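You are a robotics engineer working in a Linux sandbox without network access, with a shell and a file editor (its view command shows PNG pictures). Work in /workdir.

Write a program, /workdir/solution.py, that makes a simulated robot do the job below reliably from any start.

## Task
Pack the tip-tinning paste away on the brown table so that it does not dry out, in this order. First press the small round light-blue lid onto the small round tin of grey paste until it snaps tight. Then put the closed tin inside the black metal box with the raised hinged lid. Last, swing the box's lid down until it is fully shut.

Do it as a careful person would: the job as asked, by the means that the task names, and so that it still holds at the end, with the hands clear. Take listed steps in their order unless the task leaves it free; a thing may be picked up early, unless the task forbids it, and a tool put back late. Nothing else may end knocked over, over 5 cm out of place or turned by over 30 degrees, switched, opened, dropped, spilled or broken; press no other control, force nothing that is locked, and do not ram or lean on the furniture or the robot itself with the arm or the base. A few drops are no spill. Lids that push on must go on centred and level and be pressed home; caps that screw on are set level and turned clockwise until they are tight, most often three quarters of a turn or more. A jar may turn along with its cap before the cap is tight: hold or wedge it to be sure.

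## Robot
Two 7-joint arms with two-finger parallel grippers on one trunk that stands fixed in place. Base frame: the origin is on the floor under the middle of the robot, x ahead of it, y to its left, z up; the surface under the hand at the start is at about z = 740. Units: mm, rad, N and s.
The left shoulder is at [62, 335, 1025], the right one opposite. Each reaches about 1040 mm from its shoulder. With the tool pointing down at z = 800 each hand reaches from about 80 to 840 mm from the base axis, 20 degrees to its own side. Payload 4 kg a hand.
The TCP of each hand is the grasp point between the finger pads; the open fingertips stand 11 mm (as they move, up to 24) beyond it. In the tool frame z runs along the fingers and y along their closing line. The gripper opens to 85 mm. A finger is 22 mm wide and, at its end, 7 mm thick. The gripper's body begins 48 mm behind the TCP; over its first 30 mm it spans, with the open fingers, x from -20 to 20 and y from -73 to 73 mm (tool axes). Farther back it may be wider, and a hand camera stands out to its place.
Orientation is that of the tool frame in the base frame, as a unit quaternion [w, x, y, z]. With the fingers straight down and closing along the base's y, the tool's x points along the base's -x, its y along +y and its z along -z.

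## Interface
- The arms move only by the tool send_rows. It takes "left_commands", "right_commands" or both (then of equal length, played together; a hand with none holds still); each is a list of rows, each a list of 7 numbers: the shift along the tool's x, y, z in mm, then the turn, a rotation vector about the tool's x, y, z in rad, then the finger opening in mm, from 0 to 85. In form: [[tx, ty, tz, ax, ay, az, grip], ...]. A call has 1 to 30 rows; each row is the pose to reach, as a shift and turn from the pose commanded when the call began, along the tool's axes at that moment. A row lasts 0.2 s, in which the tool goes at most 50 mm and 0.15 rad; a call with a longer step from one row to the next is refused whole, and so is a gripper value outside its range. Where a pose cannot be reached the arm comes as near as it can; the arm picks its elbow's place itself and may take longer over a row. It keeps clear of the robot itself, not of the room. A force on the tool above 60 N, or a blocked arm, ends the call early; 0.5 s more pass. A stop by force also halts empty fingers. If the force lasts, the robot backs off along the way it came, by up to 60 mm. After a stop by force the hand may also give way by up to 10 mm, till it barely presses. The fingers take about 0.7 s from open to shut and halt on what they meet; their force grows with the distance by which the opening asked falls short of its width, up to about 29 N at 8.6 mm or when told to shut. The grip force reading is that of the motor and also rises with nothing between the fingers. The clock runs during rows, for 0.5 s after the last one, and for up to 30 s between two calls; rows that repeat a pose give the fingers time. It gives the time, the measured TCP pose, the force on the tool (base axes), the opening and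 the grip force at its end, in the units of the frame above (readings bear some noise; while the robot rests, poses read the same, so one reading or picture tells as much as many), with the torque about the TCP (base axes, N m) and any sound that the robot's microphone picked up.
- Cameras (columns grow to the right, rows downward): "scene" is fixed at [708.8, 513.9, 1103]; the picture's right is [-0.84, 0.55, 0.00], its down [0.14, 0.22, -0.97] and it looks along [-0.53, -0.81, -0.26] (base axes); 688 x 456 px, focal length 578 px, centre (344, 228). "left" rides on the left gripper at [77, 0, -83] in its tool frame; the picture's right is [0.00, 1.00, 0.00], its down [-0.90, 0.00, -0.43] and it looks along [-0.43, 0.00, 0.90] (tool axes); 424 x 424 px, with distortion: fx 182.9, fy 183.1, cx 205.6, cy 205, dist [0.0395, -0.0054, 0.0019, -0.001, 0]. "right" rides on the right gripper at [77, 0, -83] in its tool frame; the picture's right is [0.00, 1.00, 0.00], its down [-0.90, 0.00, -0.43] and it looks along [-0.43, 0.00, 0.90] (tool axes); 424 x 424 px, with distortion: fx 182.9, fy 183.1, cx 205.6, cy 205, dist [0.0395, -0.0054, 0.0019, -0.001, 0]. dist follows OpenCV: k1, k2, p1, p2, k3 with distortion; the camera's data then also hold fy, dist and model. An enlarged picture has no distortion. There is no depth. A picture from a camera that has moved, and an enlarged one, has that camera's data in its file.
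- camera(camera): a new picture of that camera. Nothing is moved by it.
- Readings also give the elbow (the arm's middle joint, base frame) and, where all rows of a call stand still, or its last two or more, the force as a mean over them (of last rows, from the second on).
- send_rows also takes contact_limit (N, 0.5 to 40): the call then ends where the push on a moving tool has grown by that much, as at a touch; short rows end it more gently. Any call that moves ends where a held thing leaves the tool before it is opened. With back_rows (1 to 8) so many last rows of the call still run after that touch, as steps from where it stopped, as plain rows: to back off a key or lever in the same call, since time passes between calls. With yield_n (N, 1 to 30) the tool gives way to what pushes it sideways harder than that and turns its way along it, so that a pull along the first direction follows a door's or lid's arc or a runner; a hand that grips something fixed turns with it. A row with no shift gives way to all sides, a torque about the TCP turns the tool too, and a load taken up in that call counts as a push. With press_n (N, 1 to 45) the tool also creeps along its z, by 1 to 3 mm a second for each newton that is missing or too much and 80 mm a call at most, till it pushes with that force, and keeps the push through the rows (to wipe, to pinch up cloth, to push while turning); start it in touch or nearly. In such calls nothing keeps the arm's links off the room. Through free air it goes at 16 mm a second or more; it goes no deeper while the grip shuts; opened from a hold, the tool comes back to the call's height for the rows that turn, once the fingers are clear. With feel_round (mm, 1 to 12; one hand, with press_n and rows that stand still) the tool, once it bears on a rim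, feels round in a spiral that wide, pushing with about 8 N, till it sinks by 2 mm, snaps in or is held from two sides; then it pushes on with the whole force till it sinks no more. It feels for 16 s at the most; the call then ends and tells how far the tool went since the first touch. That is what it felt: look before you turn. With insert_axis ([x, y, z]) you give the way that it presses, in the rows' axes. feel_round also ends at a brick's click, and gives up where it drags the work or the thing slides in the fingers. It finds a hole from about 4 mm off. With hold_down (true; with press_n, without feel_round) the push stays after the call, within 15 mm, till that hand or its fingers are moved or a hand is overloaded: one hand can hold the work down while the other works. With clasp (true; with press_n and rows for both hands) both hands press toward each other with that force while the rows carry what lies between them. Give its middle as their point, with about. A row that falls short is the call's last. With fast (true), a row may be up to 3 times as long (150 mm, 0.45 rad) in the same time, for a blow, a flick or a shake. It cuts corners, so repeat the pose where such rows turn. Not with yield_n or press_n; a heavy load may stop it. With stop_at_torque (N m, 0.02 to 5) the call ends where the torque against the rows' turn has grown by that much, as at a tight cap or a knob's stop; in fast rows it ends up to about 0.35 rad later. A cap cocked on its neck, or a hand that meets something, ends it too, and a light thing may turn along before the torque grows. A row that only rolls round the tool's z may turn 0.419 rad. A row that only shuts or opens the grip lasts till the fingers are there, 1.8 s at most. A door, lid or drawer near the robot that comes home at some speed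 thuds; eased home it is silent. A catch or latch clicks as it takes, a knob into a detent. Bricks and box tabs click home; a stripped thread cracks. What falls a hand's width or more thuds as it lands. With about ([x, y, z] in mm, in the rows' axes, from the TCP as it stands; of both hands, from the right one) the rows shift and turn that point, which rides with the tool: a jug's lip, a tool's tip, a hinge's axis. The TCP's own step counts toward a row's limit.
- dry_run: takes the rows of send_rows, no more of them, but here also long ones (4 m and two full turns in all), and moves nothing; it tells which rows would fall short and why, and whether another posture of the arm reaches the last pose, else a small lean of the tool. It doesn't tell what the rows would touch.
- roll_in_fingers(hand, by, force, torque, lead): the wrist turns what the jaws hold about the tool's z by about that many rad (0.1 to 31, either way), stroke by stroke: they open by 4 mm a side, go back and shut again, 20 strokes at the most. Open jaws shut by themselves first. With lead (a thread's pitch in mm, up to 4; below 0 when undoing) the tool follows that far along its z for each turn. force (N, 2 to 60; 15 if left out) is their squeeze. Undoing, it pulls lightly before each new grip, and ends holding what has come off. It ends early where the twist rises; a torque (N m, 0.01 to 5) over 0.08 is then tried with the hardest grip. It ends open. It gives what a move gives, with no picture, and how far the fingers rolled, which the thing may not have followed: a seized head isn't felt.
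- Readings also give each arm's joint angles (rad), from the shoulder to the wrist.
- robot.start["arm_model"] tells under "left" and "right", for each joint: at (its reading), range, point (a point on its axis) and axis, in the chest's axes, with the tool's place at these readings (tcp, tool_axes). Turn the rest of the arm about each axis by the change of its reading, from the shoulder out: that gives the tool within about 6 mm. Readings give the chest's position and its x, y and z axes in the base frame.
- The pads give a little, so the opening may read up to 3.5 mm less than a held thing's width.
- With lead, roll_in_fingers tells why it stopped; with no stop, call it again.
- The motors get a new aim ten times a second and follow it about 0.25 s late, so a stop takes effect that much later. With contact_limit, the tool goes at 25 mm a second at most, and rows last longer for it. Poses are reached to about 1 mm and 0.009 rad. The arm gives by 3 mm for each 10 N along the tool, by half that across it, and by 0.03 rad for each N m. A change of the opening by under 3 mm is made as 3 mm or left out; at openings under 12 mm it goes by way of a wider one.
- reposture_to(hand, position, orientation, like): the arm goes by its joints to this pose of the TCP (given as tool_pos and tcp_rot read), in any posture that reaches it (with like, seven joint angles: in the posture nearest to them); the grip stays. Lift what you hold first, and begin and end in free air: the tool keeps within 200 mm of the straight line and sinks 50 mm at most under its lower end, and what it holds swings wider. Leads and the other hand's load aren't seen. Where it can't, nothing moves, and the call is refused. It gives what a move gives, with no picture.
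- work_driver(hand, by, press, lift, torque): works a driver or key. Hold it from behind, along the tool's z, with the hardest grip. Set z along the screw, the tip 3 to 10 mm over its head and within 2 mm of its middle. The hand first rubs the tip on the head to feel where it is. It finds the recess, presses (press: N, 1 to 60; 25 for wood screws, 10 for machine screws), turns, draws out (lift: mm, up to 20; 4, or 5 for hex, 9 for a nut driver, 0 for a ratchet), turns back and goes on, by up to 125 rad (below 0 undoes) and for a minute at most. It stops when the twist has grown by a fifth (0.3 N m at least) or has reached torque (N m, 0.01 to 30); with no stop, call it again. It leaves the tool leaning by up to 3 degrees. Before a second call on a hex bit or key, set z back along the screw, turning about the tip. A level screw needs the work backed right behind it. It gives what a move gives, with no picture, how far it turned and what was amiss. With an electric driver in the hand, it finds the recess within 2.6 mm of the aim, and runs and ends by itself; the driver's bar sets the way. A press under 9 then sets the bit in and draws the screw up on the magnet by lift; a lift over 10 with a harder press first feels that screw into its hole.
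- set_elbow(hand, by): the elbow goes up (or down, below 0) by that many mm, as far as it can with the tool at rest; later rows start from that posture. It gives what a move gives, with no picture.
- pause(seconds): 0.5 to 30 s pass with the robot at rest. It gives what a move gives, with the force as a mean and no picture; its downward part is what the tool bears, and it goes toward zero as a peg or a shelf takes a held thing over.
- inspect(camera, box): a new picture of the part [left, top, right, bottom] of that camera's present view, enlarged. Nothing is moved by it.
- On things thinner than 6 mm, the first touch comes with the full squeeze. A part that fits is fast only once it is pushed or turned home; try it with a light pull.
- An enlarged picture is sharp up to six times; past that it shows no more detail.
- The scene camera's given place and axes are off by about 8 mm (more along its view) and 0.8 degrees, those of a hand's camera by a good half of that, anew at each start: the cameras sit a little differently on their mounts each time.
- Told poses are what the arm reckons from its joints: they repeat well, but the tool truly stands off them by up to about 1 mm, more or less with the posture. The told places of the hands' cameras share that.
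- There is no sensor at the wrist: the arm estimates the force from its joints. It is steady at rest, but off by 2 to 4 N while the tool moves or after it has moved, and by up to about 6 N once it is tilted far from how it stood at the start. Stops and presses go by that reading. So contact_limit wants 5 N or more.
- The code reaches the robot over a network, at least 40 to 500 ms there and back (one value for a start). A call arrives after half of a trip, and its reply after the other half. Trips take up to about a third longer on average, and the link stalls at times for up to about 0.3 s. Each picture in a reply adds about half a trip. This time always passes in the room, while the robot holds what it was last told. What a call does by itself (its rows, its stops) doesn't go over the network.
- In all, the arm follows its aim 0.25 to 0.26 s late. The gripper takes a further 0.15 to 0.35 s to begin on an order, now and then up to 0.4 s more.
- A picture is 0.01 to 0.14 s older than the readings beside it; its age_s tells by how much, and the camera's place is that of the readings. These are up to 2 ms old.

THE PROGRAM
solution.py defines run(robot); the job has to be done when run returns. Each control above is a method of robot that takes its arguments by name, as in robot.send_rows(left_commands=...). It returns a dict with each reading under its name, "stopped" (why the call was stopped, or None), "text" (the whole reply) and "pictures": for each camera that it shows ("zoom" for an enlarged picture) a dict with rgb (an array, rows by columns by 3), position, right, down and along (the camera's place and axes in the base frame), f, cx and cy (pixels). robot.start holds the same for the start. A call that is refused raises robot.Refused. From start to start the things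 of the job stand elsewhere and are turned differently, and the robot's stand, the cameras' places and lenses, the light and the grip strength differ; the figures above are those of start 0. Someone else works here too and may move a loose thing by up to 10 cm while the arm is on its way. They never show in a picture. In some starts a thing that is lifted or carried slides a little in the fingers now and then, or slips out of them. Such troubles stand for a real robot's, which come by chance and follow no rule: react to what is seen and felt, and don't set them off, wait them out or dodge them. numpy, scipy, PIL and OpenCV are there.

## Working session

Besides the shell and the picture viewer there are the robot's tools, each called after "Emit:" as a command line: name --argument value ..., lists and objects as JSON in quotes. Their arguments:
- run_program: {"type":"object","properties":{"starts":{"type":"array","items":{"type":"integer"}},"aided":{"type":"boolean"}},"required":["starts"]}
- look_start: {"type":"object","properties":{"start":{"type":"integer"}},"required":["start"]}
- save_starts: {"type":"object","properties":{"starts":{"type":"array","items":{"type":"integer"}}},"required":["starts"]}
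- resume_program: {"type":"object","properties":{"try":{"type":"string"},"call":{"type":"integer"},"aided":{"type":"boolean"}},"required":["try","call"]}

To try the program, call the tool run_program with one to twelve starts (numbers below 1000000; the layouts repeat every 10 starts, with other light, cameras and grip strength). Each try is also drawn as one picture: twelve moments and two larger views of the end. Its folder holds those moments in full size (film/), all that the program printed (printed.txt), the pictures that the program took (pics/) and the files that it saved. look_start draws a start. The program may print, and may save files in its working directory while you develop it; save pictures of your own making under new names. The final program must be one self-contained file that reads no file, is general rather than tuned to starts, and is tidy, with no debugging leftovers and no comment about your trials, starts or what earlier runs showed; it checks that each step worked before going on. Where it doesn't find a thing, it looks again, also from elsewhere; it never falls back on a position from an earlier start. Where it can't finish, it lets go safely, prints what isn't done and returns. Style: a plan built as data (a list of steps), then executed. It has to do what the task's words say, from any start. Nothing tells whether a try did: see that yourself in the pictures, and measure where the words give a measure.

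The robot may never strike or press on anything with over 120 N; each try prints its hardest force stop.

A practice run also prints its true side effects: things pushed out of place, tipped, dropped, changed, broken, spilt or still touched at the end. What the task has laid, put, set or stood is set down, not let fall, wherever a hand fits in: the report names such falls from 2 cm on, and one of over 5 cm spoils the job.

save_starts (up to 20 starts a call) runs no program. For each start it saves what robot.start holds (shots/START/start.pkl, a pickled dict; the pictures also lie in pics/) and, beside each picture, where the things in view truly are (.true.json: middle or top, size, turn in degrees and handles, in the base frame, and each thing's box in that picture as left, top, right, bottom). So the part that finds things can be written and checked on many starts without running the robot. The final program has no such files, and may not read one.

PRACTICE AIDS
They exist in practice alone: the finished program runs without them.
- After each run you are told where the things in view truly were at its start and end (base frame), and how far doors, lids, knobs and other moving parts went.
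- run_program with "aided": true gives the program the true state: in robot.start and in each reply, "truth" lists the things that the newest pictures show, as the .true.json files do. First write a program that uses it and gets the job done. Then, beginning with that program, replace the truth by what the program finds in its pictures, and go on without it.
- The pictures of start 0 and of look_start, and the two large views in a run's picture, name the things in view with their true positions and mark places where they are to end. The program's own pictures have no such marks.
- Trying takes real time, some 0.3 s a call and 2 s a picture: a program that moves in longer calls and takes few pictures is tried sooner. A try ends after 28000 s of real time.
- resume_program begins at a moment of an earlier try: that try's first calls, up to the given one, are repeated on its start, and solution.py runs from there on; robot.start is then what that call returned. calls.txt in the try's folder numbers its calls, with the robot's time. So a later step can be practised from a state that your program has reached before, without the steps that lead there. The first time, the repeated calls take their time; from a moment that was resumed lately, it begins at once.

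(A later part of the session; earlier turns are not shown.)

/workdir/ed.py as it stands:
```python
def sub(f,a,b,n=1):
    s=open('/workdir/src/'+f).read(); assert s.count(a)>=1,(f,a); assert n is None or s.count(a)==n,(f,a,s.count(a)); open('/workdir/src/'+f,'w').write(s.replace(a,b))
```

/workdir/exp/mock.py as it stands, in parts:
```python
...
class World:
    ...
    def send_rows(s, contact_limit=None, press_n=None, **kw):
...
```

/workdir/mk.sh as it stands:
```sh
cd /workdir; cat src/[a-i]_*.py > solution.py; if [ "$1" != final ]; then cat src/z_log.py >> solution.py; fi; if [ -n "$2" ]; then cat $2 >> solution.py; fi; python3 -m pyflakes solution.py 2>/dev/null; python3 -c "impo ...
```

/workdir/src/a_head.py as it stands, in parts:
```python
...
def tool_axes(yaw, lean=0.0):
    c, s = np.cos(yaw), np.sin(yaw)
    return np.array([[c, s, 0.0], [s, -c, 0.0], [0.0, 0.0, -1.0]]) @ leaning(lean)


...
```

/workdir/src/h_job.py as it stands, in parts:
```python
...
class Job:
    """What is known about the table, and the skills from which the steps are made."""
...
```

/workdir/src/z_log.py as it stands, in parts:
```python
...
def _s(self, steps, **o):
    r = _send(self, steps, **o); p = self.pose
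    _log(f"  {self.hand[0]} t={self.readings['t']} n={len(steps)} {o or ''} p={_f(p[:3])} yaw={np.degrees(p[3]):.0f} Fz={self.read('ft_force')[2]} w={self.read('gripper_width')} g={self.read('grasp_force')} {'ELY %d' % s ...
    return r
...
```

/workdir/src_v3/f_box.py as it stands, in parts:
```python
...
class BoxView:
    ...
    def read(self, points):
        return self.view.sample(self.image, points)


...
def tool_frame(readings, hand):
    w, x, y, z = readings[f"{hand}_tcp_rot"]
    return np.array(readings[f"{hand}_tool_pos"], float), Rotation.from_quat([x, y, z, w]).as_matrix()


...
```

Emit:
run_program --starts '[120,121,122,123,124,125,126,127,128,129]'

```text
start 120: the program ran to its end; ended at 170 s after 167 calls; force stops 0; side effects: none; picture: runs/016_start120/film.png
truly, at the start (base frame, mm): tip tinner tin middle [404.0, 49.0, 745.0], turned -148.0 degrees; stencil tin middle [481.0, -155.0, 761.0], turned -68.0 degrees; stencil tin lid middle [537.0, -132.0, 831.0], turned to 100.0 degrees (shut 0.0, open 110.0); phone mainboard middle [635.0, -416.0, 746.0], turned -89.0 degrees; board tray middle [665.0, -415.0, 747.0], turned -88.0 degrees; phone mainboard middle [700.0, -414.0, 746.0], turned -86.0 degrees; tip tinner lid middle [480.0, 50.0, 743.0], turned -90.0 degrees; microfibre cloth middle [703.0, -202.0, 743.0], its own corners [[605.0, -109.0, 743.0], [609.0, -295.0, 743.0], [795.0, -292.0, 743.0], [791.0, -107.0, 743.0]], 100% lying open; cleaner lid middle [759.0, -690.0, 856.0], turned to -0.0 degrees (shut 0.0, open 105.0)
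truly, at the end (base frame, mm): tip tinner tin middle [439.0, -157.0, 761.0], turned 105.0 degrees; stencil tin middle [481.0, -155.0, 761.0], turned -68.0 degrees; stencil tin lid middle [480.0, -155.0, 783.0], turned to -0.0 degrees (shut 0.0, open 110.0); tip tinner lid middle [443.0, -155.0, 762.0], turned 122.0 degrees; microfibre cloth middle [703.0, -202.0, 743.0], its own corners [[605.0, -109.0, 743.0], [609.0, -295.0, 743.0], [795.0, -292.0, 743.0], [791.0, -107.0, 743.0]], 100% lying open; flat precision screwdriver middle [756.0, -56.0, 746.0], turned 14.0 degrees; phone mainboard middle [635.0, -416.0, 746.0], turned -89.0 degrees; board tray middle [665.0, -415.0, 747.0], turned -88.0 degrees; cross precision screwdriver middle [771.0, -10.0, 746.0], turned -6.0 degrees; phone mainboard middle [700.0, -414.0, 746.0], turned -86.0 degrees; cotton swab middle [726.0, 118.0, 742.0], turned -96.0 degrees
truly, parts that move: stencil tin lid turns from 0 (shut) to 110 (open) degrees: 100 at the start, -0 to 100 on the way, -0 at the end; cleaner lid turns from 0 (shut) to 105 (open) degrees: -0 at the start, -0 to -0 on the way, -0 at the end
FAULTS [('set_tin_into_box', 'drop_box', (36, 0)), ('swing_flap', 'reach')]
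setback: the hand has lost its hold
setback: the lid is not where it was
done: the lid pressed onto the tin
done: the closed tin put into the box
done: the box shut

start 121: the program ran to its end; ended at 235 s after 180 calls; force stops 0; side effects: none; picture: runs/016_start121/film.png
truly, at the start (base frame, mm): tip tinner tin middle [413.0, -179.0, 745.0], turned 61.0 degrees; stencil tin middle [460.0, -21.0, 761.0], turned -132.0 degrees; stencil tin lid middle [505.0, -61.0, 831.0], turned to 100.0 degrees (shut 0.0, open 110.0); tip tinner lid middle [480.0, 100.0, 743.0], turned -90.0 degrees; phone mainboard middle [635.0, -366.0, 746.0], turned -89.0 degrees; board tray middle [665.0, -365.0, 747.0], turned -88.0 degrees; phone mainboard middle [700.0, -364.0, 746.0], turned -86.0 degrees; microfibre cloth middle [703.0, -152.0, 743.0], its own corners [[605.0, -59.0, 743.0], [609.0, -245.0, 743.0], [795.0, -242.0, 743.0], [791.0, -57.0, 743.0]], 100% lying open
truly, at the end (base frame, mm): tip tinner tin middle [430.0, 7.0, 761.0], turned 54.0 degrees; stencil tin middle [460.0, -21.0, 761.0], turned -132.0 degrees; stencil tin lid middle [460.0, -21.0, 783.0], turned to -0.0 degrees (shut 0.0, open 110.0); tip tinner lid middle [434.0, 4.0, 762.0], turned -109.0 degrees; flat precision screwdriver middle [756.0, -6.0, 746.0], turned 14.0 degrees; microfibre cloth middle [703.0, -152.0, 743.0], its own corners [[605.0, -59.0, 743.0], [609.0, -245.0, 743.0], [795.0, -242.0, 743.0], [791.0, -57.0, 743.0]], 100% lying open; cross precision screwdriver middle [771.0, 40.0, 746.0], turned -6.0 degrees; cotton swab middle [726.0, 168.0, 742.0], turned -96.0 degrees; cotton swab middle [688.0, 229.0, 742.0], turned -138.0 degrees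; cotton swab middle [762.0, 200.0, 742.0], turned -66.0 degrees
truly, parts that move: stencil tin lid turns from 0 (shut) to 110 (open) degrees: 100 at the start, -0 to 100 on the way, -0 at the end
FAULTS [('set_tin_into_box', 'drop_box', (42, 0)), ('swing_flap', 'reach')]
setback: the hand has lost its hold
done: the lid pressed onto the tin
done: the closed tin put into the box
done: the box shut

start 122: the program ran to its end; ended at 216 s after 168 calls; force stops 0; side effects: none; picture: runs/016_start122/film.png
truly, at the start (base frame, mm): tip tinner tin middle [341.0, 73.0, 745.0], turned -79.0 degrees; stencil tin middle [373.0, -258.0, 761.0], turned 138.0 degrees; stencil tin lid middle [332.0, -303.0, 831.0], turned to 100.0 degrees (shut 0.0, open 110.0); cleaner lid middle [759.0, -640.0, 856.0], turned to -0.0 degrees (shut 0.0, open 105.0); cleaner start button middle [693.0, -701.0, 780.0], slid to -0.0 (shut 0.0, open 2.0); ultrasonic cleaner middle [760.0, -640.0, 796.0], turned -90.0 degrees; phone mainboard middle [635.0, -366.0, 746.0], turned -89.0 degrees; board tray middle [665.0, -365.0, 747.0], turned -88.0 degrees; phone mainboard middle [700.0, -364.0, 746.0], turned -86.0 degrees; tip tinner lid middle [480.0, 100.0, 743.0], turned -90.0 degrees; flat precision screwdriver middle [756.0, -6.0, 746.0], turned 14.0 degrees; microfibre cloth middle [703.0, -152.0, 743.0], its own corners [[605.0, -59.0, 743.0], [609.0, -245.0, 743.0], [795.0, -242.0, 743.0], [791.0, -56.0, 743.0]], 100% lying open; cross precision screwdriver middle [771.0, 40.0, 746.0], turned -6.0 degrees; cotton swab middle [726.0, 168.0, 742.0], turned -96.0 degrees
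truly, at the end (base frame, mm): tip tinner tin middle [377.0, -257.0, 752.0], turned 1.0 degrees; stencil tin middle [373.0, -258.0, 761.0], turned 138.0 degrees; stencil tin lid middle [373.0, -258.0, 783.0], turned to -0.0 degrees (shut 0.0, open 110.0); tip tinner lid middle [377.0, -257.0, 747.0], turned 12.0 degrees; phone mainboard middle [635.0, -366.0, 746.0], turned -89.0 degrees; board tray middle [665.0, -365.0, 747.0], turned -88.0 degrees; microfibre cloth middle [703.0, -152.0, 743.0], its own corners [[605.0, -59.0, 743.0], [609.0, -245.0, 743.0], [795.0, -242.0, 743.0], [791.0, -56.0, 743.0]], 100% lying open; phone mainboard middle [700.0, -364.0, 746.0], turned -86.0 degrees
truly, parts that move: stencil tin lid turns from 0 (shut) to 110 (open) degrees: 100 at the start, -0 to 100 on the way, -0 at the end; cleaner lid turns from 0 (shut) to 105 (open) degrees: -0 at the start, -0 to -0 on the way, -0 at the end; cleaner start button slides from 0 (shut) to 2 (open) mm: -0 at the start, -0 to -0 on the way, -0 at the end
FAULTS [('set_tin_into_box', 'drop_box', (46, 0)), ('swing_flap', 'half_swing', 6)]
setback: the hand has lost its hold
setback: forced half swing
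done: the lid pressed onto the tin
done: the closed tin put into the box
done: the box shut

start 123: the program ran to its end; ended at 556 s after 474 calls; force stops 0; side effects: none; picture: runs/016_start123/film.png
truly, at the start (base frame, mm): tip tinner tin middle [413.0, 98.0, 745.0], turned -115.0 degrees; stencil tin middle [513.0, 25.0, 761.0], turned -172.0 degrees; stencil tin lid middle [521.0, -35.0, 831.0], turned to 100.0 degrees (shut 0.0, open 110.0); tip tinner lid middle [480.0, 150.0, 743.0], turned -90.0 degrees; cotton swab middle [688.0, 279.0, 742.0], turned -138.0 degrees; cotton swab middle [726.0, 218.0, 742.0], turned -96.0 degrees; higher capacity phone battery middle [638.0, 520.0, 742.0], turned -121.0 degrees; cotton swab middle [762.0, 250.0, 742.0], turned -66.0 degrees
truly, at the end (base frame, mm): stencil tin middle [513.0, 25.0, 761.0], turned -172.0 degrees; stencil tin lid middle [513.0, 26.0, 783.0], turned to -0.0 degrees (shut 0.0, open 110.0); tip tinner lid middle [514.0, 20.0, 754.0], turned -36.0 degrees; flat precision screwdriver middle [756.0, 44.0, 746.0], turned 14.0 degrees; cross precision screwdriver middle [771.0, 90.0, 746.0], turned -6.0 degrees; microfibre cloth middle [703.0, -102.0, 743.0], its own corners [[605.0, -9.0, 743.0], [609.0, -195.0, 743.0], [795.0, -192.0, 743.0], [791.0, -7.0, 743.0]], 100% lying open; cotton swab middle [726.0, 218.0, 742.0], turned -96.0 degrees; cotton swab middle [688.0, 279.0, 742.0], turned -138.0 degrees; cotton swab middle [762.0, 250.0, 742.0], turned -66.0 degrees; toothbrush middle [830.0, 250.0, 748.0], turned -82.0 degrees; phone mainboard middle [635.0, -316.0, 746.0], turned -89.0 degrees; board tray middle [665.0, -315.0, 747.0], turned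 -88.0 degrees; steel parts dish middle [915.0, 45.0, 749.0], turned -90.0 degrees
truly, parts that move: stencil tin lid turns from 0 (shut) to 110 (open) degrees: 100 at the start, -0 to 100 on the way, -0 at the end
FAULTS [('snap_lid', 'noslip'), ('swing_flap', 'half_swing', 12)]
setback: the left hand doesn't reach [514.  25. 812.]
setback: the left hand doesn't reach [514.  24. 813.]
setback: the left hand doesn't reach [514.  25. 813.]
setback: the left hand doesn't reach [514.  25. 813.]
setback: the left hand doesn't reach [514.  25. 813.]
setback: forced half swing
done: the lid pressed onto the tin
done: the closed tin put into the box
done: the box shut

start 124: the program ran to its end; ended at 235 s after 160 calls; force stops 0; side effects: none; picture: runs/016_start124/film.png
truly, at the start (base frame, mm): tip tinner tin middle [527.0, 0.0, 745.0], turned -115.0 degrees; stencil tin middle [512.0, -300.0, 761.0], turned -138.0 degrees; stencil tin lid middle [553.0, -345.0, 831.0], turned to 100.0 degrees (shut 0.0, open 110.0); higher capacity phone battery middle [688.0, 520.0, 742.0], turned -121.0 degrees; lower capacity phone battery middle [800.0, 540.0, 742.0], turned -86.0 degrees; flask carton middle [859.0, 714.0, 1023.0], turned -9.0 degrees; mobile phone middle [810.0, 420.0, 746.0], turned -78.0 degrees; cotton swab middle [738.0, 279.0, 742.0], turned -138.0 degrees
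truly, at the end (base frame, mm): stencil tin middle [512.0, -300.0, 761.0], turned -138.0 degrees; stencil tin lid middle [512.0, -300.0, 783.0], turned to -0.0 degrees (shut 0.0, open 110.0); tip tinner lid middle [516.0, -308.0, 754.0], turned -106.0 degrees; phone mainboard middle [685.0, -316.0, 746.0], turned -89.0 degrees; board tray middle [715.0, -315.0, 747.0], turned -88.0 degrees; phone mainboard middle [750.0, -314.0, 746.0], turned -86.0 degrees; microfibre cloth middle [753.0, -102.0, 743.0], its own corners [[655.0, -9.0, 743.0], [659.0, -195.0, 743.0], [845.0, -192.0, 743.0], [841.0, -7.0, 743.0]], 100% lying open
truly, parts that move: stencil tin lid turns from 0 (shut) to 110 (open) degrees: 100 at the start, -0 to 100 on the way, -0 at the end; cleaner lid turns from 0 (shut) to 105 (open) degrees: -0 at the start, -0 to -0 on the way, -0 at the end; cleaner start button slides from 0 (shut) to 2 (open) mm: -0 at the start, -0 to -0 on the way, -0 at the end
FAULTS [('snap_lid', 'noslip'), ('swing_flap', 'reach')]
done: the lid pressed onto the tin
done: the closed tin put into the box
done: the box shut

start 125: the program ran to its end; ended at 131 s after 129 calls; force stops 0; side effects: none; picture: runs/016_start125/film.png
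truly, at the start (base frame, mm): tip tinner tin middle [483.0, -93.0, 745.0], turned 175.0 degrees; stencil tin middle [393.0, -284.0, 761.0], turned 154.0 degrees; stencil tin lid middle [366.0, -338.0, 831.0], turned to 100.0 degrees (shut 0.0, open 110.0); tip tinner lid middle [480.0, 50.0, 743.0], turned -90.0 degrees; flat precision screwdriver middle [756.0, -56.0, 746.0], turned 14.0 degrees; microfibre cloth middle [703.0, -202.0, 743.0], its own corners [[605.0, -109.0, 743.0], [609.0, -295.0, 743.0], [795.0, -292.0, 743.0], [791.0, -107.0, 743.0]], 100% lying open; cross precision screwdriver middle [771.0, -10.0, 746.0], turned -6.0 degrees; cotton swab middle [726.0, 118.0, 742.0], turned -96.0 degrees; cotton swab middle [688.0, 179.0, 742.0], turned -138.0 degrees; phone mainboard middle [635.0, -416.0, 746.0], turned -89.0 degrees; board tray middle [665.0, -415.0, 747.0], turned -88.0 degrees
truly, at the end (base frame, mm): stencil tin middle [393.0, -284.0, 761.0], turned 154.0 degrees; stencil tin lid middle [393.0, -284.0, 783.0], turned to -0.0 degrees (shut 0.0, open 110.0); tip tinner lid middle [390.0, -255.0, 754.0], turned 59.0 degrees; phone mainboard middle [635.0, -416.0, 746.0], turned -89.0 degrees; board tray middle [665.0, -415.0, 747.0], turned -88.0 degrees; microfibre cloth middle [703.0, -202.0, 743.0], its own corners [[605.0, -109.0, 743.0], [609.0, -295.0, 743.0], [795.0, -292.0, 743.0], [791.0, -107.0, 743.0]], 100% lying open; phone mainboard middle [700.0, -414.0, 746.0], turned -86.0 degrees; flat precision screwdriver middle [756.0, -56.0, 746.0], turned 14.0 degrees
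truly, parts that move: stencil tin lid turns from 0 (shut) to 110 (open) degrees: 100 at the start, -0 to 100 on the way, -0 at the end
FAULTS [('set_tin_into_box', 'drop_box', (38, 10))]
setback: the hand has lost its hold
done: the lid pressed onto the tin
done: the closed tin put into the box
done: the box shut

start 126: the program ran to its end; ended at 183 s after 168 calls; force stops 0; side effects: none; picture: runs/016_start126/film.png
truly, at the start (base frame, mm): tip tinner tin middle [335.0, -66.0, 745.0], turned -53.0 degrees; stencil tin middle [379.0, -241.0, 761.0], turned -125.0 degrees; stencil tin lid middle [428.0, -276.0, 831.0], turned to 100.0 degrees (shut 0.0, open 110.0); tip tinner lid middle [480.0, 50.0, 743.0], turned -90.0 degrees
truly, at the end (base frame, mm): stencil tin middle [379.0, -241.0, 761.0], turned -125.0 degrees; stencil tin lid middle [379.0, -241.0, 783.0], turned to -0.0 degrees (shut 0.0, open 110.0); tip tinner lid middle [381.0, -245.0, 754.0], turned -91.0 degrees; microfibre cloth middle [703.0, -202.0, 743.0], its own corners [[605.0, -109.0, 743.0], [609.0, -295.0, 743.0], [795.0, -292.0, 743.0], [791.0, -106.0, 743.0]], 100% lying open; board tray middle [665.0, -415.0, 747.0], turned -88.0 degrees
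truly, parts that move: stencil tin lid turns from 0 (shut) to 110 (open) degrees: 100 at the start, 0 to 100 on the way, -0 at the end
FAULTS [('swing_flap', 'reach+half', 8)]
setback: forced half swing
done: the lid pressed onto the tin
done: the closed tin put into the box
done: the box shut

start 127: the program ran to its end; ended at 170 s after 163 calls; force stops 0; side effects: none; picture: runs/016_start127/film.png
truly, at the start (base frame, mm): tip tinner tin middle [437.0, -51.0, 745.0], turned 144.0 degrees; stencil tin middle [517.0, -276.0, 761.0], turned 177.0 degrees; stencil tin lid middle [514.0, -336.0, 831.0], turned to 100.0 degrees (shut 0.0, open 110.0); tip tinner lid middle [530.0, 100.0, 743.0], turned -90.0 degrees; phone mainboard middle [685.0, -366.0, 746.0], turned -89.0 degrees; board tray middle [715.0, -365.0, 747.0], turned -88.0 degrees; phone mainboard middle [750.0, -364.0, 746.0], turned -86.0 degrees; cleaner lid middle [809.0, -640.0, 856.0], turned to -0.0 degrees (shut 0.0, open 105.0); flat precision screwdriver middle [806.0, -6.0, 746.0], turned 14.0 degrees; cross precision screwdriver middle [821.0, 40.0, 746.0], turned -6.0 degrees; cotton swab middle [776.0, 168.0, 742.0], turned -96.0 degrees; cotton swab middle [738.0, 229.0, 742.0], turned -138.0 degrees; ultrasonic cleaner middle [810.0, -640.0, 796.0], turned -90.0 degrees; microfibre cloth middle [753.0, -152.0, 743.0], its own corners [[655.0, -59.0, 743.0], [659.0, -245.0, 743.0], [845.0, -242.0, 743.0], [841.0, -57.0, 743.0]], 100% lying open; cotton swab middle [812.0, 200.0, 742.0], turned -66.0 degrees
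truly, at the end (base frame, mm): stencil tin middle [517.0, -276.0, 761.0], turned 177.0 degrees; stencil tin lid middle [517.0, -276.0, 783.0], turned to -0.0 degrees (shut 0.0, open 110.0); tip tinner lid middle [516.0, -280.0, 754.0], turned -92.0 degrees; phone mainboard middle [685.0, -366.0, 746.0], turned -89.0 degrees; board tray middle [715.0, -365.0, 747.0], turned -88.0 degrees; microfibre cloth middle [753.0, -152.0, 743.0], its own corners [[655.0, -59.0, 743.0], [659.0, -245.0, 743.0], [845.0, -242.0, 743.0], [841.0, -57.0, 743.0]], 100% lying open; phone mainboard middle [750.0, -364.0, 746.0], turned -86.0 degrees; cross precision screwdriver middle [821.0, 40.0, 746.0], turned -6.0 degrees
truly, parts that move: stencil tin lid turns from 0 (shut) to 110 (open) degrees: 100 at the start, -0 to 100 on the way, -0 at the end; cleaner lid turns from 0 (shut) to 105 (open) degrees: -0 at the start, -0 to -0 on the way, -0 at the end
FAULTS [('set_tin_into_box', 'drop_box', (0, 56)), ('swing_flap', 'half_swing', 9)]
setback: forced half swing
done: the lid pressed onto the tin
done: the closed tin put into the box
done: the box shut

start 128: the program ran to its end; ended at 172 s after 166 calls; force stops 0; side effects: none; picture: runs/016_start128/film.png
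truly, at the start (base frame, mm): tip tinner tin middle [442.0, 232.0, 745.0], turned 106.0 degrees; stencil tin middle [637.0, 62.0, 761.0], turned 132.0 degrees; stencil tin lid middle [592.0, 22.0, 831.0], turned to 100.0 degrees (shut 0.0, open 110.0); tip tinner lid middle [530.0, 100.0, 743.0], turned -90.0 degrees; microfibre cloth middle [753.0, -152.0, 743.0], its own corners [[655.0, -59.0, 743.0], [659.0, -245.0, 743.0], [845.0, -242.0, 743.0], [841.0, -57.0, 743.0]], 100% lying open
truly, at the end (base frame, mm): stencil tin middle [637.0, 62.0, 761.0], turned 132.0 degrees; stencil tin lid middle [638.0, 62.0, 783.0], turned to -0.0 degrees (shut 0.0, open 110.0); tip tinner lid middle [638.0, 59.0, 754.0], turned -91.0 degrees; cross precision screwdriver middle [821.0, 40.0, 746.0], turned -6.0 degrees; cotton swab middle [776.0, 168.0, 742.0], turned -96.0 degrees; flat precision screwdriver middle [806.0, -6.0, 746.0], turned 14.0 degrees; cotton swab middle [738.0, 229.0, 742.0], turned -138.0 degrees; microfibre cloth middle [753.0, -152.0, 743.0], its own corners [[655.0, -59.0, 743.0], [659.0, -245.0, 743.0], [845.0, -242.0, 743.0], [841.0, -57.0, 743.0]], 100% lying open; mobile phone middle [810.0, 370.0, 746.0], turned -78.0 degrees; higher capacity phone battery middle [688.0, 470.0, 742.0], turned -121.0 degrees
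truly, parts that move: stencil tin lid turns from 0 (shut) to 110 (open) degrees: 100 at the start, -0 to 100 on the way, -0 at the end
FAULTS [('swing_flap', 'reach')]
done: the lid pressed onto the tin
done: the closed tin put into the box
done: the box shut

start 129: the program ran to its end; ended at 196 s after 184 calls; force stops 0; side effects: none; picture: runs/016_start129/film.png
truly, at the start (base frame, mm): tip tinner tin middle [302.0, -200.0, 745.0], turned 169.0 degrees; stencil tin middle [420.0, -299.0, 761.0], turned -120.0 degrees; stencil tin lid middle [472.0, -330.0, 831.0], turned to 100.0 degrees (shut 0.0, open 110.0); tip tinner lid middle [430.0, 50.0, 743.0], turned -90.0 degrees; phone mainboard middle [585.0, -416.0, 746.0], turned -89.0 degrees; flat precision screwdriver middle [706.0, -56.0, 746.0], turned 14.0 degrees; board tray middle [615.0, -415.0, 747.0], turned -88.0 degrees; cross precision screwdriver middle [721.0, -10.0, 746.0], turned -6.0 degrees; cotton swab middle [676.0, 118.0, 742.0], turned -96.0 degrees; phone mainboard middle [650.0, -414.0, 746.0], turned -86.0 degrees; microfibre cloth middle [653.0, -202.0, 743.0], its own corners [[555.0, -109.0, 743.0], [559.0, -295.0, 743.0], [745.0, -292.0, 743.0], [741.0, -107.0, 743.0]], 100% lying open; cleaner lid middle [709.0, -690.0, 856.0], turned to -0.0 degrees (shut 0.0, open 105.0)
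truly, at the end (base frame, mm): tip tinner tin middle [417.0, -309.0, 752.0], turned 159.0 degrees; stencil tin middle [420.0, -299.0, 761.0], turned -120.0 degrees; stencil tin lid middle [420.0, -299.0, 783.0], turned to -0.0 degrees (shut 0.0, open 110.0); tip tinner lid middle [417.0, -309.0, 747.0], turned 51.0 degrees; phone mainboard middle [585.0, -416.0, 746.0], turned -89.0 degrees; board tray middle [615.0, -415.0, 747.0], turned -88.0 degrees; microfibre cloth middle [653.0, -202.0, 743.0], its own corners [[555.0, -109.0, 743.0], [559.0, -295.0, 743.0], [745.0, -292.0, 743.0], [741.0, -107.0, 743.0]], 100% lying open; flat precision screwdriver middle [706.0, -56.0, 746.0], turned 14.0 degrees
truly, parts that move: stencil tin lid turns from 0 (shut) to 110 (open) degrees: 100 at the start, -0 to 100 on the way, -0 at the end; cleaner lid turns from 0 (shut) to 105 (open) degrees: -0 at the start, -0 to -0 on the way, -0 at the end; cleaner start button slides from 0 (shut) to 2 (open) mm: -0 at the start, -0 to -0 on the way, -0 at the end
FAULTS [('set_tin_into_box', 'drop_box', (0, 50)), ('swing_flap', 'reach')]
setback: the right arm stopped in row 7 (right hand): the held thing left the tool; the commanded pose is now the
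setback: the hand has lost its hold
done: the lid pressed onto the tin
done: the closed tin put into the box
done: the box shut
```

```bash
cd /workdir && python3 ana.py 016; grep -n "== pick_up_tin" -A52 runs/016_start123/log.txt | cut -c1-210 | sed -n 1,75p
```

```text
016_start120 seat [8.0] snap 17 latch 809.2@9 merit 0.48 seen (1.0, 'lid') none 1 0 room 6.4 ely 0
      !! pick_up_tin Trouble('the lid is not where it was') ['make_room', 'draw_out', 'measure']
016_start121 seat [8.2] snap 28 latch 809.0@t merit 0.5 seen (0.93, 'lid') none 0 0 room 6.8 ely 0
016_start122 seat [8.1] snap 17 latch 808.6@13 merit 0.27 seen (0.99, 'tin') none 0 0 room 6.5 ely 0
      !! swing_flap Trouble('forced half swing') ['_go2']
016_start123 seat [7.7] snap 28 latch 808.6@13 merit 0.47 seen (0.9, 'lid') none 0 0 room 8.8 ely 522
      !! set_tin_into_box Trouble("the left hand doesn't reach [514.  25. 812.]") ['carry', '_go2', 'go']
      !! set_tin_into_box Trouble("the left hand doesn't reach [514.  24. 813.]") ['carry', '_go2', 'go']
      !! set_tin_into_box Trouble("the left hand doesn't reach [514.  25. 813.]") ['carry', '_go2', 'go']
      !! set_tin_into_box Trouble("the left hand doesn't reach [514.  25. 813.]") ['carry', '_go2', 'go']
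      !! set_tin_into_box Trouble("the left hand doesn't reach [514.  25. 813.]") ['carry', '_go2', 'go']
      !! swing_flap Trouble('forced half swing') ['_go2']
016_start124 seat [7.9] snap 22 latch 808.0@13 merit 0.4 seen (0.89, 'lid') none 0 0 room 7.0 ely 0
016_start125 seat [8.1] snap 17 latch 808.8@9 merit 0.26 seen (0.97, 'lid') none 0 0 room 7.7 ely 0
016_start126 seat [7.8] snap 17 latch 808.6@13 merit 0.22 seen (0.94, 'lid') none 0 0 room 7.7 ely 0
      !! swing_flap Trouble('forced half swing') ['_go2']
016_start127 seat [8.1] snap 28 latch 810.8@t merit 0.11 seen (0.99, 'tin') none 0 0 room 7.7 ely 0
      !! swing_flap Trouble('forced half swing') ['_go2']
016_start128 seat [8.0] snap 28 latch 808.8@13 merit 0.39 seen (0.92, 'lid') none 0 0 room 8.4 ely 0
016_start129 seat [8.3] snap 28 latch 808.2@18 merit 0.33 seen (1.0, 'lid') none 0 0 room 8.3 ely 0
      !! bring_lid_to_tin Trouble('the right arm stopped in row 7 (right hand): the held thing left the tool; the commanded pose is now the') ['carry', '_go2', 'go']
72:== pick_up_tin
73-choose [515.26, 22.59, 767.17, 1.13] lean 0.0 room 8.827
74-choose [411.82, 96.46, 760.4, -0.44] lean 0.0 room 32.678
75-  l t=101.1 n=7  p=[411.9, 95.9, 931.4] yaw=-25 Fz=-0.7 w=46.4 g=0.3  snap 
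76-  l t=102.6 n=1  p=[411.7, 96.1, 931.4] yaw=-25 Fz=-0.7 w=50.4 g=0.1  snap 
77-sight -> S([411.93, 96.37, 753.14] r13.5 seen 1.00 tilt 0.0) lid
78-locate_box -> True Box(514.8,23.4,98.2,102.2) doubt 1.9 merits [0.81, 0.81, 0.81, 0.81, 0.77] 
79-choose [411.93, 96.37, 760.4, -0.44] lean 0.0 room 32.561
80-  l t=106.1 n=1  p=[411.7, 96.0, 931.4] yaw=-25 Fz=-0.4 w=50.4 g=0.0  snap 
81-  l t=112.0 n=13 {'contact_limit': 10} p=[411.5, 96.0, 804.3] yaw=-25 Fz=0.4 w=50.4 g=0.1  snap 
82-locate_box -> True Box(513.9,24.8,98.3,102.0) doubt 1.9 merits [0.71, 0.71, 0.71, 0.7, 0.69] 
83-sight -> S([412.27, 97.43, 753.46] r13.5 seen 1.00 tilt 0.0) lid
84-choose [412.27, 97.43, 760.4, -0.44] lean 0.0 room 31.258
85-  l t=116.6 n=5 {'contact_limit': 10} p=[412.8, 97.2, 774.4] yaw=-25 Fz=0.6 w=50.4 g=0.0  snap 
86-  l t=119.5 n=15 {'contact_limit': 6} p=[412.0, 97.8, 760.5] yaw=-25 Fz=2.6 w=50.4 g=0.1  snap touch
87-  l t=120.5 n=1  p=[412.5, 96.7, 764.5] yaw=-25 Fz=-1.9 w=50.4 g=0.0  snap 
88-sight -> S([412.13, 97.89, 753.47] r13.5 seen 1.00 tilt 0.0) lid
89-  l t=122.4 n=1  p=[412.6, 96.7, 764.5] yaw=-25 Fz=-1.8 w=35.3 g=22.7   
90-watch_hold -> ([-0.87, -1.1, 11.32], 0.016) hang 25.0
91-== set_tin_into_box
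92-choose [513.89, 24.85, 767.27, 1.13] lean 0.0 room 9.046
93-  l t=124.9 n=6  p=[428.3, 85.8, 812.1] yaw=-11 Fz=-0.5 w=35.3 g=21.9   
94-watch_hold -> ([-0.93, -0.87, 10.94], 0.017) hang 25.0
95-locate_box -> True Box(513.3,25.0,98.6,102.3) doubt 1.9 merits [0.77, 0.77, 0.77, 0.77, 0.74] 
96-  l t=128.9 n=4  p=[460.0, 63.9, 812.3] yaw=17 Fz=-1.0 w=35.3 g=22.7   
97-watch_hold -> ([-0.91, -0.91, 11.47], 0.014) hang 25.0
98-locate_box -> True Box(512.0,22.3,98.1,103.1) doubt 1.9 merits [0.67, 0.66, 0.65, 0.65, 0.65] 
99-  l t=133.0 n=4  p=[490.3, 41.6, 812.8] yaw=44 Fz=-0.4 w=35.3 g=22.7   
100-watch_hold -> ([-1.52, -0.58, 11.47], 0.015) hang 25.0
101-locate_box -> True Box(511.5,20.1,98.1,102.7) doubt 1.9 merits [0.61, 0.61, 0.61, 0.61, 0.61] 
102-  l t=136.7 n=3  p=[498.5, 37.1, 812.7] yaw=51 Fz=-1.7 w=35.3 g=22.3   
103-  l t=137.7 n=2  p=[501.4, 36.9, 812.5] yaw=53 Fz=-0.8 w=35.3 g=22.4   
104-!! set_tin_into_box Trouble("the left hand doesn't reach [514.  25. 812.]") ['carry', '_go2', 'go']
105-choose [412.27, 97.43, 764.5, -0.52] lean 0.0 room 31.546
106-  l t=139.5 n=4  p=[478.6, 52.4, 812.7] yaw=32 Fz=-1.1 w=35.3 g=23.1   
107-watch_hold -> ([-1.16, -0.82, 11.54], 0.014) hang 25.0
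108-locate_box -> True Box(511.8,21.1,98.0,103.2) doubt 1.9 merits [0.55, 0.55, 0.55, 0.55, 0.52] 
109-  l t=143.4 n=4  p=[449.7, 72.5, 812.2] yaw=4 Fz=-0.3 w=35.3 g=22.4   
110-watch_hold -> ([-1.26, -0.62, 11.2], 0.015) hang 25.0
111-locate_box -> True Box(513.0,24.1,98.1,102.8) doubt 1.9 merits [0.57, 0.55, 0.55, 0.54, 0.54] 
112-  l t=147.6 n=4  p=[419.5, 92.3, 812.6] yaw=-23 Fz=-0.8 w=35.3 g=23.0 ELY 403  
113-watch_hold -> ([-1.01, -0.68, 11.65], 0.017) hang 25.0
114-locate_box -> True Box(513.6,24.9,98.3,102.2) doubt 1.9 merits [0.69, 0.69, 0.68, 0.67, 0.67] 
115-  l t=151.0 n=1  p=[411.7, 97.3, 812.6] yaw=-30 Fz=-0.4 w=35.3 g=23.2 ELY 407  
116-watch_hold -> ([-0.63, -0.94, 11.48], 0.018) hang 25.0
117-locate_box -> True Box(513.7,24.8,98.2,102.6) doubt 1.9 merits [0.68, 0.68, 0.68, 0.68, 0.66] 
118-  l t=155.7 n=4 {'contact_limit': 10} p=[411.8, 97.4, 775.3] yaw=-30 Fz=1.4 w=35.3 g=22.8 ELY 407  
119-  l t=158.2 n=11 {'contact_limit': 6} p=[411.7, 97.4, 764.5] yaw=-30 Fz=1.4 w=35.3 g=23.0 ELY 406  touch
120-  l t=159.7 n=1  p=[411.7, 97.4, 764.5] yaw=-30 Fz=0.8 w=46.4 g=0.1 ELY 406  
121-  l t=161.4 n=5  p=[411.5, 97.6, 931.9] yaw=-30 Fz=-0.7 w=46.1 g=0.0 ELY 409  
122-== find_closed_tin
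123-locate_box -> True Box(514.5,23.9,98.2,102.4) doubt 1.9 merits [0.85, 0.83, 0.83, 0.83, 0.83] 
124-identify -> (lid, S([410.89, 97.12, 753.06] r13.5 seen 1.00 tilt 0.0)) [412.0, 98.0, 747.53]
125:== pick_up_tin
126-choose [514.5, 23.88, 767.27, 1.13] lean 0.0 room 9.030
127-choose [410.7, 97.23, 760.5, -0.35] lean 0.0 room 30.343
128-  l t=165.6 n=3  p=[411.6, 97.3, 931.1] yaw=-20 Fz=-0.7 w=46.1 g=0.1 ELY 411  
129-  l t=167.1 n=1  p=[411.5, 97.2, 931.2] yaw=-20 Fz=-0.9 w=50.4 g=0.1 ELY 411  
130-sight -> S([410.94, 97.36, 753.14] r13.5 seen 1.00 tilt 0.0) lid
131-locate_box -> True Box(514.8,23.6,98.3,102.8) doubt 1.9 merits [0.83, 0.83, 0.83, 0.81, 0.76] 
132-choose [410.94, 97.36, 760.5, -0.35] lean 0.0 room 30.306
133-  l t=170.5 n=1  p=[411.5, 97.2, 931.2] yaw=-20 Fz=-0.8 w=50.4 g=0.0 ELY 411  
134-  l t=176.4 n=13 {'contact_limit': 10} p=[411.0, 97.3, 804.0] yaw=-20 Fz=1.4 w=50.0 g=0.0 ELY 406  
135-locate_box -> True Box(514.0,23.8,98.2,102.2) doubt 1.9 merits [0.71, 0.71, 0.71, 0.71, 0.65] 
136-sight -> S([411.23, 98.04, 753.64] r13.5 seen 1.00 tilt 0.0) lid
137-choose [411.23, 98.04, 760.5, -0.35] lean 0.0 room 29.205
138-  l t=180.9 n=5 {'contact_limit': 10} p=[410.7, 98.2, 774.6] yaw=-20 Fz=1.7 w=50.0 g=0.1 ELY 406  
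139-  l t=183.9 n=15 {'contact_limit': 6} p=[411.1, 97.9, 760.6] yaw=-20 Fz=1.7 w=50.4 g=0.1 ELY 404  touch
140-  l t=184.9 n=1  p=[410.6, 98.0, 765.1] yaw=-20 Fz=-1.5 w=50.4 g=0.1 ELY 404  
141-sight -> S([411.15, 98.43, 753.41] r13.5 seen 1.00 tilt 0.0) lid
142-  l t=186.7 n=1  p=[410.7, 98.2, 765.3] yaw=-20 Fz=-1.5 w=35.3 g=22.7 ELY 404  
143-watch_hold -> ([0.23, -0.84, 12.12], 0.015) hang 25.7
144-== set_tin_into_box
145-choose [513.96, 23.78, 767.37, 1.13] lean 0.0 room 9.088
146-  l t=189.2 n=6  p=[428.4, 86.0, 813.0] yaw=-6 Fz=-0.1 w=35.3 g=23.0 ELY 398  
```

```bash
cd /workdir && grep -n " 13[3-7]\.[0-9] s" runs/016_start123/calls.txt; sed -n 1,72p runs/016_start123/log.txt | grep -v "^identify\|^sight\|^locate" | cut -c1-150; cat > /tmp/dbg.py <<'E'
def run(robot):
    print(robot.start['text'][:900])
    job = Job.__new__(Job); r = dict(robot.start)
    print({k: v for k, v in r.items() if 'joint' in k or 'elbow' in k or 'tool_pos' in k})
    o, ax = tool_frame(r, 'left')
    goal = np.array([514, 25, 812.])
    turn = Rotation.from_matrix(ax.T @ tool_axes(1.13)).as_rotvec()
    rows = [[*map(float, (goal - o) @ ax * k), *map(float, turn * k), 20.0] for k in (0.33, 0.66, 1)]
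    print(robot.dry_run(left_commands=rows)['text'])
    print(robot.send_rows(left_commands=rows)['text'][:900])
E
sh mk.sh dev /tmp/dbg.py
```

```text
100:100 133.0 s send_rows
101:101 133.3 s inspect
102:102 133.8 s camera
103:103 134.2 s camera
104:104 134.6 s camera
105:105 136.7 s send_rows
106:106 137.7 s send_rows
== find_lid_and_tin
== make_room_at_tin
== pick_up_lid
  r t=11.0 n=20  p=[393.4, -255.8, 1110.7] yaw=32 Fz=0.6 w=85.1 g=0.0   
  r t=15.6 n=19  p=[329.4, -420.2, 1099.4] yaw=-109 Fz=-0.1 w=85.1 g=0.1   
choose [482.37, 145.75, 760.97, -2.27] lean 0.0 room 29.901
  l t=19.3 n=14  p=[482.0, 145.8, 931.3] yaw=-130 Fz=1.1 w=85.1 g=0.0 ELY 403  
  l t=20.9 n=1  p=[482.3, 146.0, 931.8] yaw=-130 Fz=0.1 w=50.4 g=0.1 ELY 403  
  l t=23.6 n=7  p=[482.3, 145.6, 932.6] yaw=-78 Fz=-1.4 w=50.4 g=0.1   
  l t=26.3 n=7  p=[482.9, 146.7, 931.9] yaw=-27 Fz=-1.6 w=50.4 g=0.1   
check_mount -> [479.21, 147.97, 746.0] [-1.03, 5.18, 5.74, -0.0, -0.0, -0.0]
choose [479.21, 147.92, 760.97, -2.36] lean 0.0 room 30.189
  l t=33.1 n=15  p=[479.4, 147.8, 932.0] yaw=-135 Fz=-0.5 w=50.4 g=0.2 ELY 431  
  l t=39.0 n=13 {'contact_limit': 10} p=[479.3, 147.8, 804.9] yaw=-135 Fz=0.7 w=50.4 g=0.1 ELY 423  
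choose [479.84, 148.23, 760.97, -2.36] lean 0.0 room 31.386
  l t=43.9 n=5 {'contact_limit': 10} p=[480.1, 148.7, 775.0] yaw=-135 Fz=1.0 w=50.4 g=0.0 ELY 419  
  l t=46.9 n=15 {'contact_limit': 6} p=[480.6, 148.4, 760.4] yaw=-135 Fz=1.2 w=50.4 g=0.3 ELY 417  touch
  l t=47.8 n=1  p=[479.2, 148.0, 765.0] yaw=-135 Fz=-1.3 w=50.4 g=0.0 ELY 417  
  l t=49.7 n=1  p=[479.5, 147.9, 765.3] yaw=-135 Fz=-1.2 w=34.0 g=22.7 ELY 417  
watch_hold -> ([-0.9, -0.82, 19.31], 0.007) hang 25.9
== bring_lid_to_tin
choose [398.68, 128.45, 786.73, -1.13] lean 0.0 room 32.019
  l t=52.0 n=5  p=[455.0, 142.9, 786.6] yaw=-114 Fz=0.3 w=34.0 g=23.3 ELY 406  
watch_hold -> ([-0.51, -1.42, 18.32], 0.008) hang 25.9
  l t=56.1 n=4  p=[423.2, 134.4, 787.7] yaw=-86 Fz=-0.3 w=34.0 g=22.4   
watch_hold -> ([-1.02, -0.39, 18.98], 0.009) hang 25.9
  l t=60.2 n=4  p=[398.7, 128.2, 787.9] yaw=-65 Fz=-0.7 w=34.0 g=23.0   
watch_hold -> ([-0.66, -0.43, 19.17], 0.012) hang 25.9
== seat_lid
watch_hold -> ([-0.68, -0.43, 19.28], 0.011) hang 25.9
  l t=65.6 n=3  p=[413.3, 96.3, 787.7] yaw=-65 Fz=-1.4 w=34.0 g=22.8   
  l t=66.8 n=1 {'contact_limit': 10} p=[412.3, 96.8, 778.6] yaw=-65 Fz=0.4 w=34.0 g=22.9   
  l t=69.7 n=10 {'contact_limit': 6} p=[412.8, 96.3, 773.0] yaw=-65 Fz=1.1 w=34.0 g=22.9   touch
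FAULT ('snap_lid', 'noslip')
== snap_lid
  l t=71.5 n=1  p=[412.2, 97.1, 773.2] yaw=-65 Fz=0.2 w=40.0 g=0.0   
  l t=72.7 n=1  p=[412.2, 97.1, 773.2] yaw=-65 Fz=0.4 w=46.1 g=0.1   
  l t=74.1 n=3  p=[411.8, 97.3, 804.9] yaw=-65 Fz=-1.7 w=46.1 g=0.0   
  l t=76.1 n=1  p=[411.6, 97.1, 804.2] yaw=-65 Fz=-1.8 w=0.0 g=18.8   
  l t=77.9 n=3 {'contact_limit': 10} p=[411.6, 97.6, 786.2] yaw=-65 Fz=-0.4 w=0.0 g=18.9   
  l t=81.0 n=16 {'contact_limit': 6} p=[411.7, 98.6, 777.4] yaw=-65 Fz=1.7 w=0.0 g=13.0   touch
  l t=83.2 n=6 {'press_n': 12} p=[412.2, 97.7, 777.0] yaw=-65 Fz=12.0 w=0.0 g=12.8   
  l t=85.2 n=6 {'press_n': 17} p=[412.3, 97.6, 776.8] yaw=-65 Fz=16.8 w=0.0 g=13.4   
  l t=87.1 n=6 {'press_n': 22} p=[412.5, 97.3, 776.7] yaw=-65 Fz=21.7 w=0.0 g=13.2   
  l t=89.2 n=6 {'press_n': 28} p=[412.4, 97.4, 775.6] yaw=-65 Fz=27.5 w=0.0 g=12.9  snap 
  l t=91.2 n=6 {'press_n': 4} p=[412.3, 97.7, 776.0] yaw=-65 Fz=5.0 w=0.0 g=12.9  snap 
  l t=92.4 n=2  p=[411.8, 98.6, 802.7] yaw=-65 Fz=-0.5 w=0.0 g=18.5  snap 
  l t=94.0 n=1  p=[411.3, 97.9, 802.5] yaw=-65 Fz=-0.4 w=46.4 g=0.0  snap 
== level_lid
  l t=96.0 n=4  p=[410.9, 97.3, 931.9] yaw=-65 Fz=-1.8 w=46.4 g=0.0  snap 
== find_closed_tin
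== pick_up_tin
1485 solution.py
```

Emit:
resume_program --try "runs/016_start123" --call 105

```text
start 123: the program ran to its end; ended at 138 s after 2 calls; force stops 0; side effects: paste tin/cap is still touched; picture: runs/017_start123/film.png
truly, at the start (base frame, mm): tip tinner tin middle [413.0, 98.0, 745.0], turned -115.0 degrees; stencil tin middle [513.0, 25.0, 761.0], turned -172.0 degrees; stencil tin lid middle [521.0, -35.0, 831.0], turned to 100.0 degrees (shut 0.0, open 110.0); tip tinner lid middle [480.0, 150.0, 743.0], turned -90.0 degrees; cotton swab middle [688.0, 279.0, 742.0], turned -138.0 degrees; cotton swab middle [726.0, 218.0, 742.0], turned -96.0 degrees; higher capacity phone battery middle [638.0, 520.0, 742.0], turned -121.0 degrees; cotton swab middle [762.0, 250.0, 742.0], turned -66.0 degrees
truly, at the end (base frame, mm): tip tinner tin middle [502.0, 37.0, 793.0], turned -37.0 degrees; stencil tin middle [513.0, 25.0, 761.0], turned -172.0 degrees; stencil tin lid middle [521.0, -35.0, 831.0], turned to 100.0 degrees (shut 0.0, open 110.0); tip tinner lid middle [502.0, 37.0, 798.0], turned 58.0 degrees; flat precision screwdriver middle [756.0, 44.0, 746.0], turned 14.0 degrees; microfibre cloth middle [703.0, -102.0, 743.0], its own corners [[605.0, -9.0, 743.0], [609.0, -195.0, 743.0], [795.0, -192.0, 743.0], [791.0, -7.0, 743.0]], 100% lying open; cross precision screwdriver middle [771.0, 90.0, 746.0], turned -6.0 degrees; cotton swab middle [726.0, 218.0, 742.0], turned -96.0 degrees; cotton swab middle [688.0, 279.0, 742.0], turned -138.0 degrees; cotton swab middle [762.0, 250.0, 742.0], turned -66.0 degrees; phone mainboard middle [635.0, -316.0, 746.0], turned -89.0 degrees; board tray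 middle [665.0, -315.0, 747.0], turned -88.0 degrees; toothbrush middle [830.0, 250.0, 748.0], turned -82.0 degrees; phone mainboard middle [700.0, -314.0, 746.0], turned -86.0 degrees; steel parts dish middle [915.0, 45.0, 749.0], turned -90.0 degrees
truly, parts that move: stencil tin lid turns from 0 (shut) to 110 (open) degrees: 100 at the start, 100 to 100 on the way, 100 at the end
t: 136.7
left_tool_pos: [498.3, 37.2, 812.8]
left_tcp_rot: [0.002, 0.901, 0.433, 0.0]
left_ft_force: [-0.2, 0.3, -1.7]
left_moment: [-0.12, 0.06, 0.04]
left_gripper_width: 35.3
left_grasp_force: 22.6
left_joint angles: [3.061, -1.316, 1.642, 1.56, 1.318, 1.501, -2.356]
left_elbow: [464.9, 351.0, 1136.9]
left hand out of reach, approached as far as the arm can: row 2 (row 2: joint 1 at its end (1 is at the shoulder); short by 10.0 mm and 0.122 rad)
right_tool_pos: [329.8, -419.7, 1099.6]
right_tcp_rot: [-0.002, -0.583, 0.813, -0.002]
right_ft_force: [-0.2, 1.0, 1.0]
right_moment: [-0.23, -0.01, -0.03]
right_gripper_width: 85.1
right_grasp_force: 0.1
right_joint angles: [-0.204, -0.07, 0.106, 1.754, 0.012, 1.457, -1.588]
right_elbow: [31.2, -329.1, 1445.1]
left joints allow a turn about the tool's z of: [5.411, -0.698]
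chest position: [0.0, 0.1, 1024.8]
chest axes: [[1.0, 0.0, 0.0], [0.0, 
{'left_tool_pos': [498.3, 37.2, 812.8], 'left_joint angles': [3.061, -1.316, 1.642, 1.56, 1.318, 1.501, -2.356], 'left_elbow': [464.9, 351.0, 1136.9], 'right_tool_pos': [329.8, -419.7, 1099.6], 'right_joint angles': [-0.204, -0.07, 0.106, 1.754, 0.012, 1.457, -1.588], 'right_elbow': [31.2, -329.1, 1445.1], "left joints allow a turn about the tool's z of": [5.411, -0.698]}
left hand would fall short: row 1, 2, 3 (row 1: joint 1 at its end (1 is at the shoulder); short by 4.0 mm and 0.035 rad; another posture of the arm reaches the last pose)
t: 138.0
left_tool_pos: [501.4, 35.9, 812.9]
left_tcp_rot: [0.003, 0.893, 0.45, 0.0]
left_ft_force: [0.0, 0.8, 0.1]
left_moment: [-0.17, -0.01, 0.02]
left_gripper_width: 35.3
left_grasp_force: 23.1
left_joint angles: [3.063, -1.354, 1.592, 1.548, 1.356, 1.55, -2.4]
left_elbow: [468.9, 351.0, 1121.1]
left hand out of reach, approached as far as the arm can: row 1 (row 1: joint 1 at its end (1 is at the shoulder); short by 4.0 mm and 0.035 rad)
right_tool_pos: [329.8, -419.7, 1099.6]
right_tcp_rot: [-0.002, -0.583, 0.813, -0.002]
right_ft_force: [-0.3, 1.0, 1.1]
right_moment: [-0.23, -0.03, -0.03]
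right_gripper_width: 85.1
right_grasp_force: 0.1
right_joint angles: [-0.204, -0.07, 0.106, 1.754, 0.012, 1.457, -1.588]
right_elbow: [31.2, -329.1, 1445.1]
left joints allow a turn about the tool's z of: [5.411, -0.698]
chest position: [0.0, 0.1, 1024.8]
chest axes: [[1.0, 0.0, 0.0], [0.0, 1.0,
```

```bash
cd /workdir && python3 - <<'E'
from ed import sub
sub('z_log.py',"""{'ELY %d' % self.read('elbow')[1] if self.read('elbow')[1] > 390 else ''}""","""J={np.round(self.read('joint angles'),2).tolist()} E={np.round(self.read('elbow')).astype(int).tolist()}""")
E
sh mk.sh; cat > ja.py <<'E'
import sys,glob,re,numpy as np
for d in sorted(sum((glob.glob('runs/'+a+'*') for a in sys.argv[1:]),[])):
    for h in 'lr':
        R=[(eval(m[1]),eval(m[2])) for l in open(d+'/log.txt') if l.startswith('  '+h) for m in [re.search(r'J=(\[.*?\]) E=(\[.*?\])',l)] if m]
        if len(R)<8: continue
        J=np.array([r[0] for r in R]);E=np.array([r[1] for r in R])
        print(d[5:],h,' '.join(f'j{k+1}[{J[:,k].min():.1f},{J[:,k].max():.1f}]' for k in (0,1,2,4,5,6)),'Ez',E[:,2].min(),'Ey',E[:,1].min(),E[:,1].max())
E
```

```text
1475 solution.py
```

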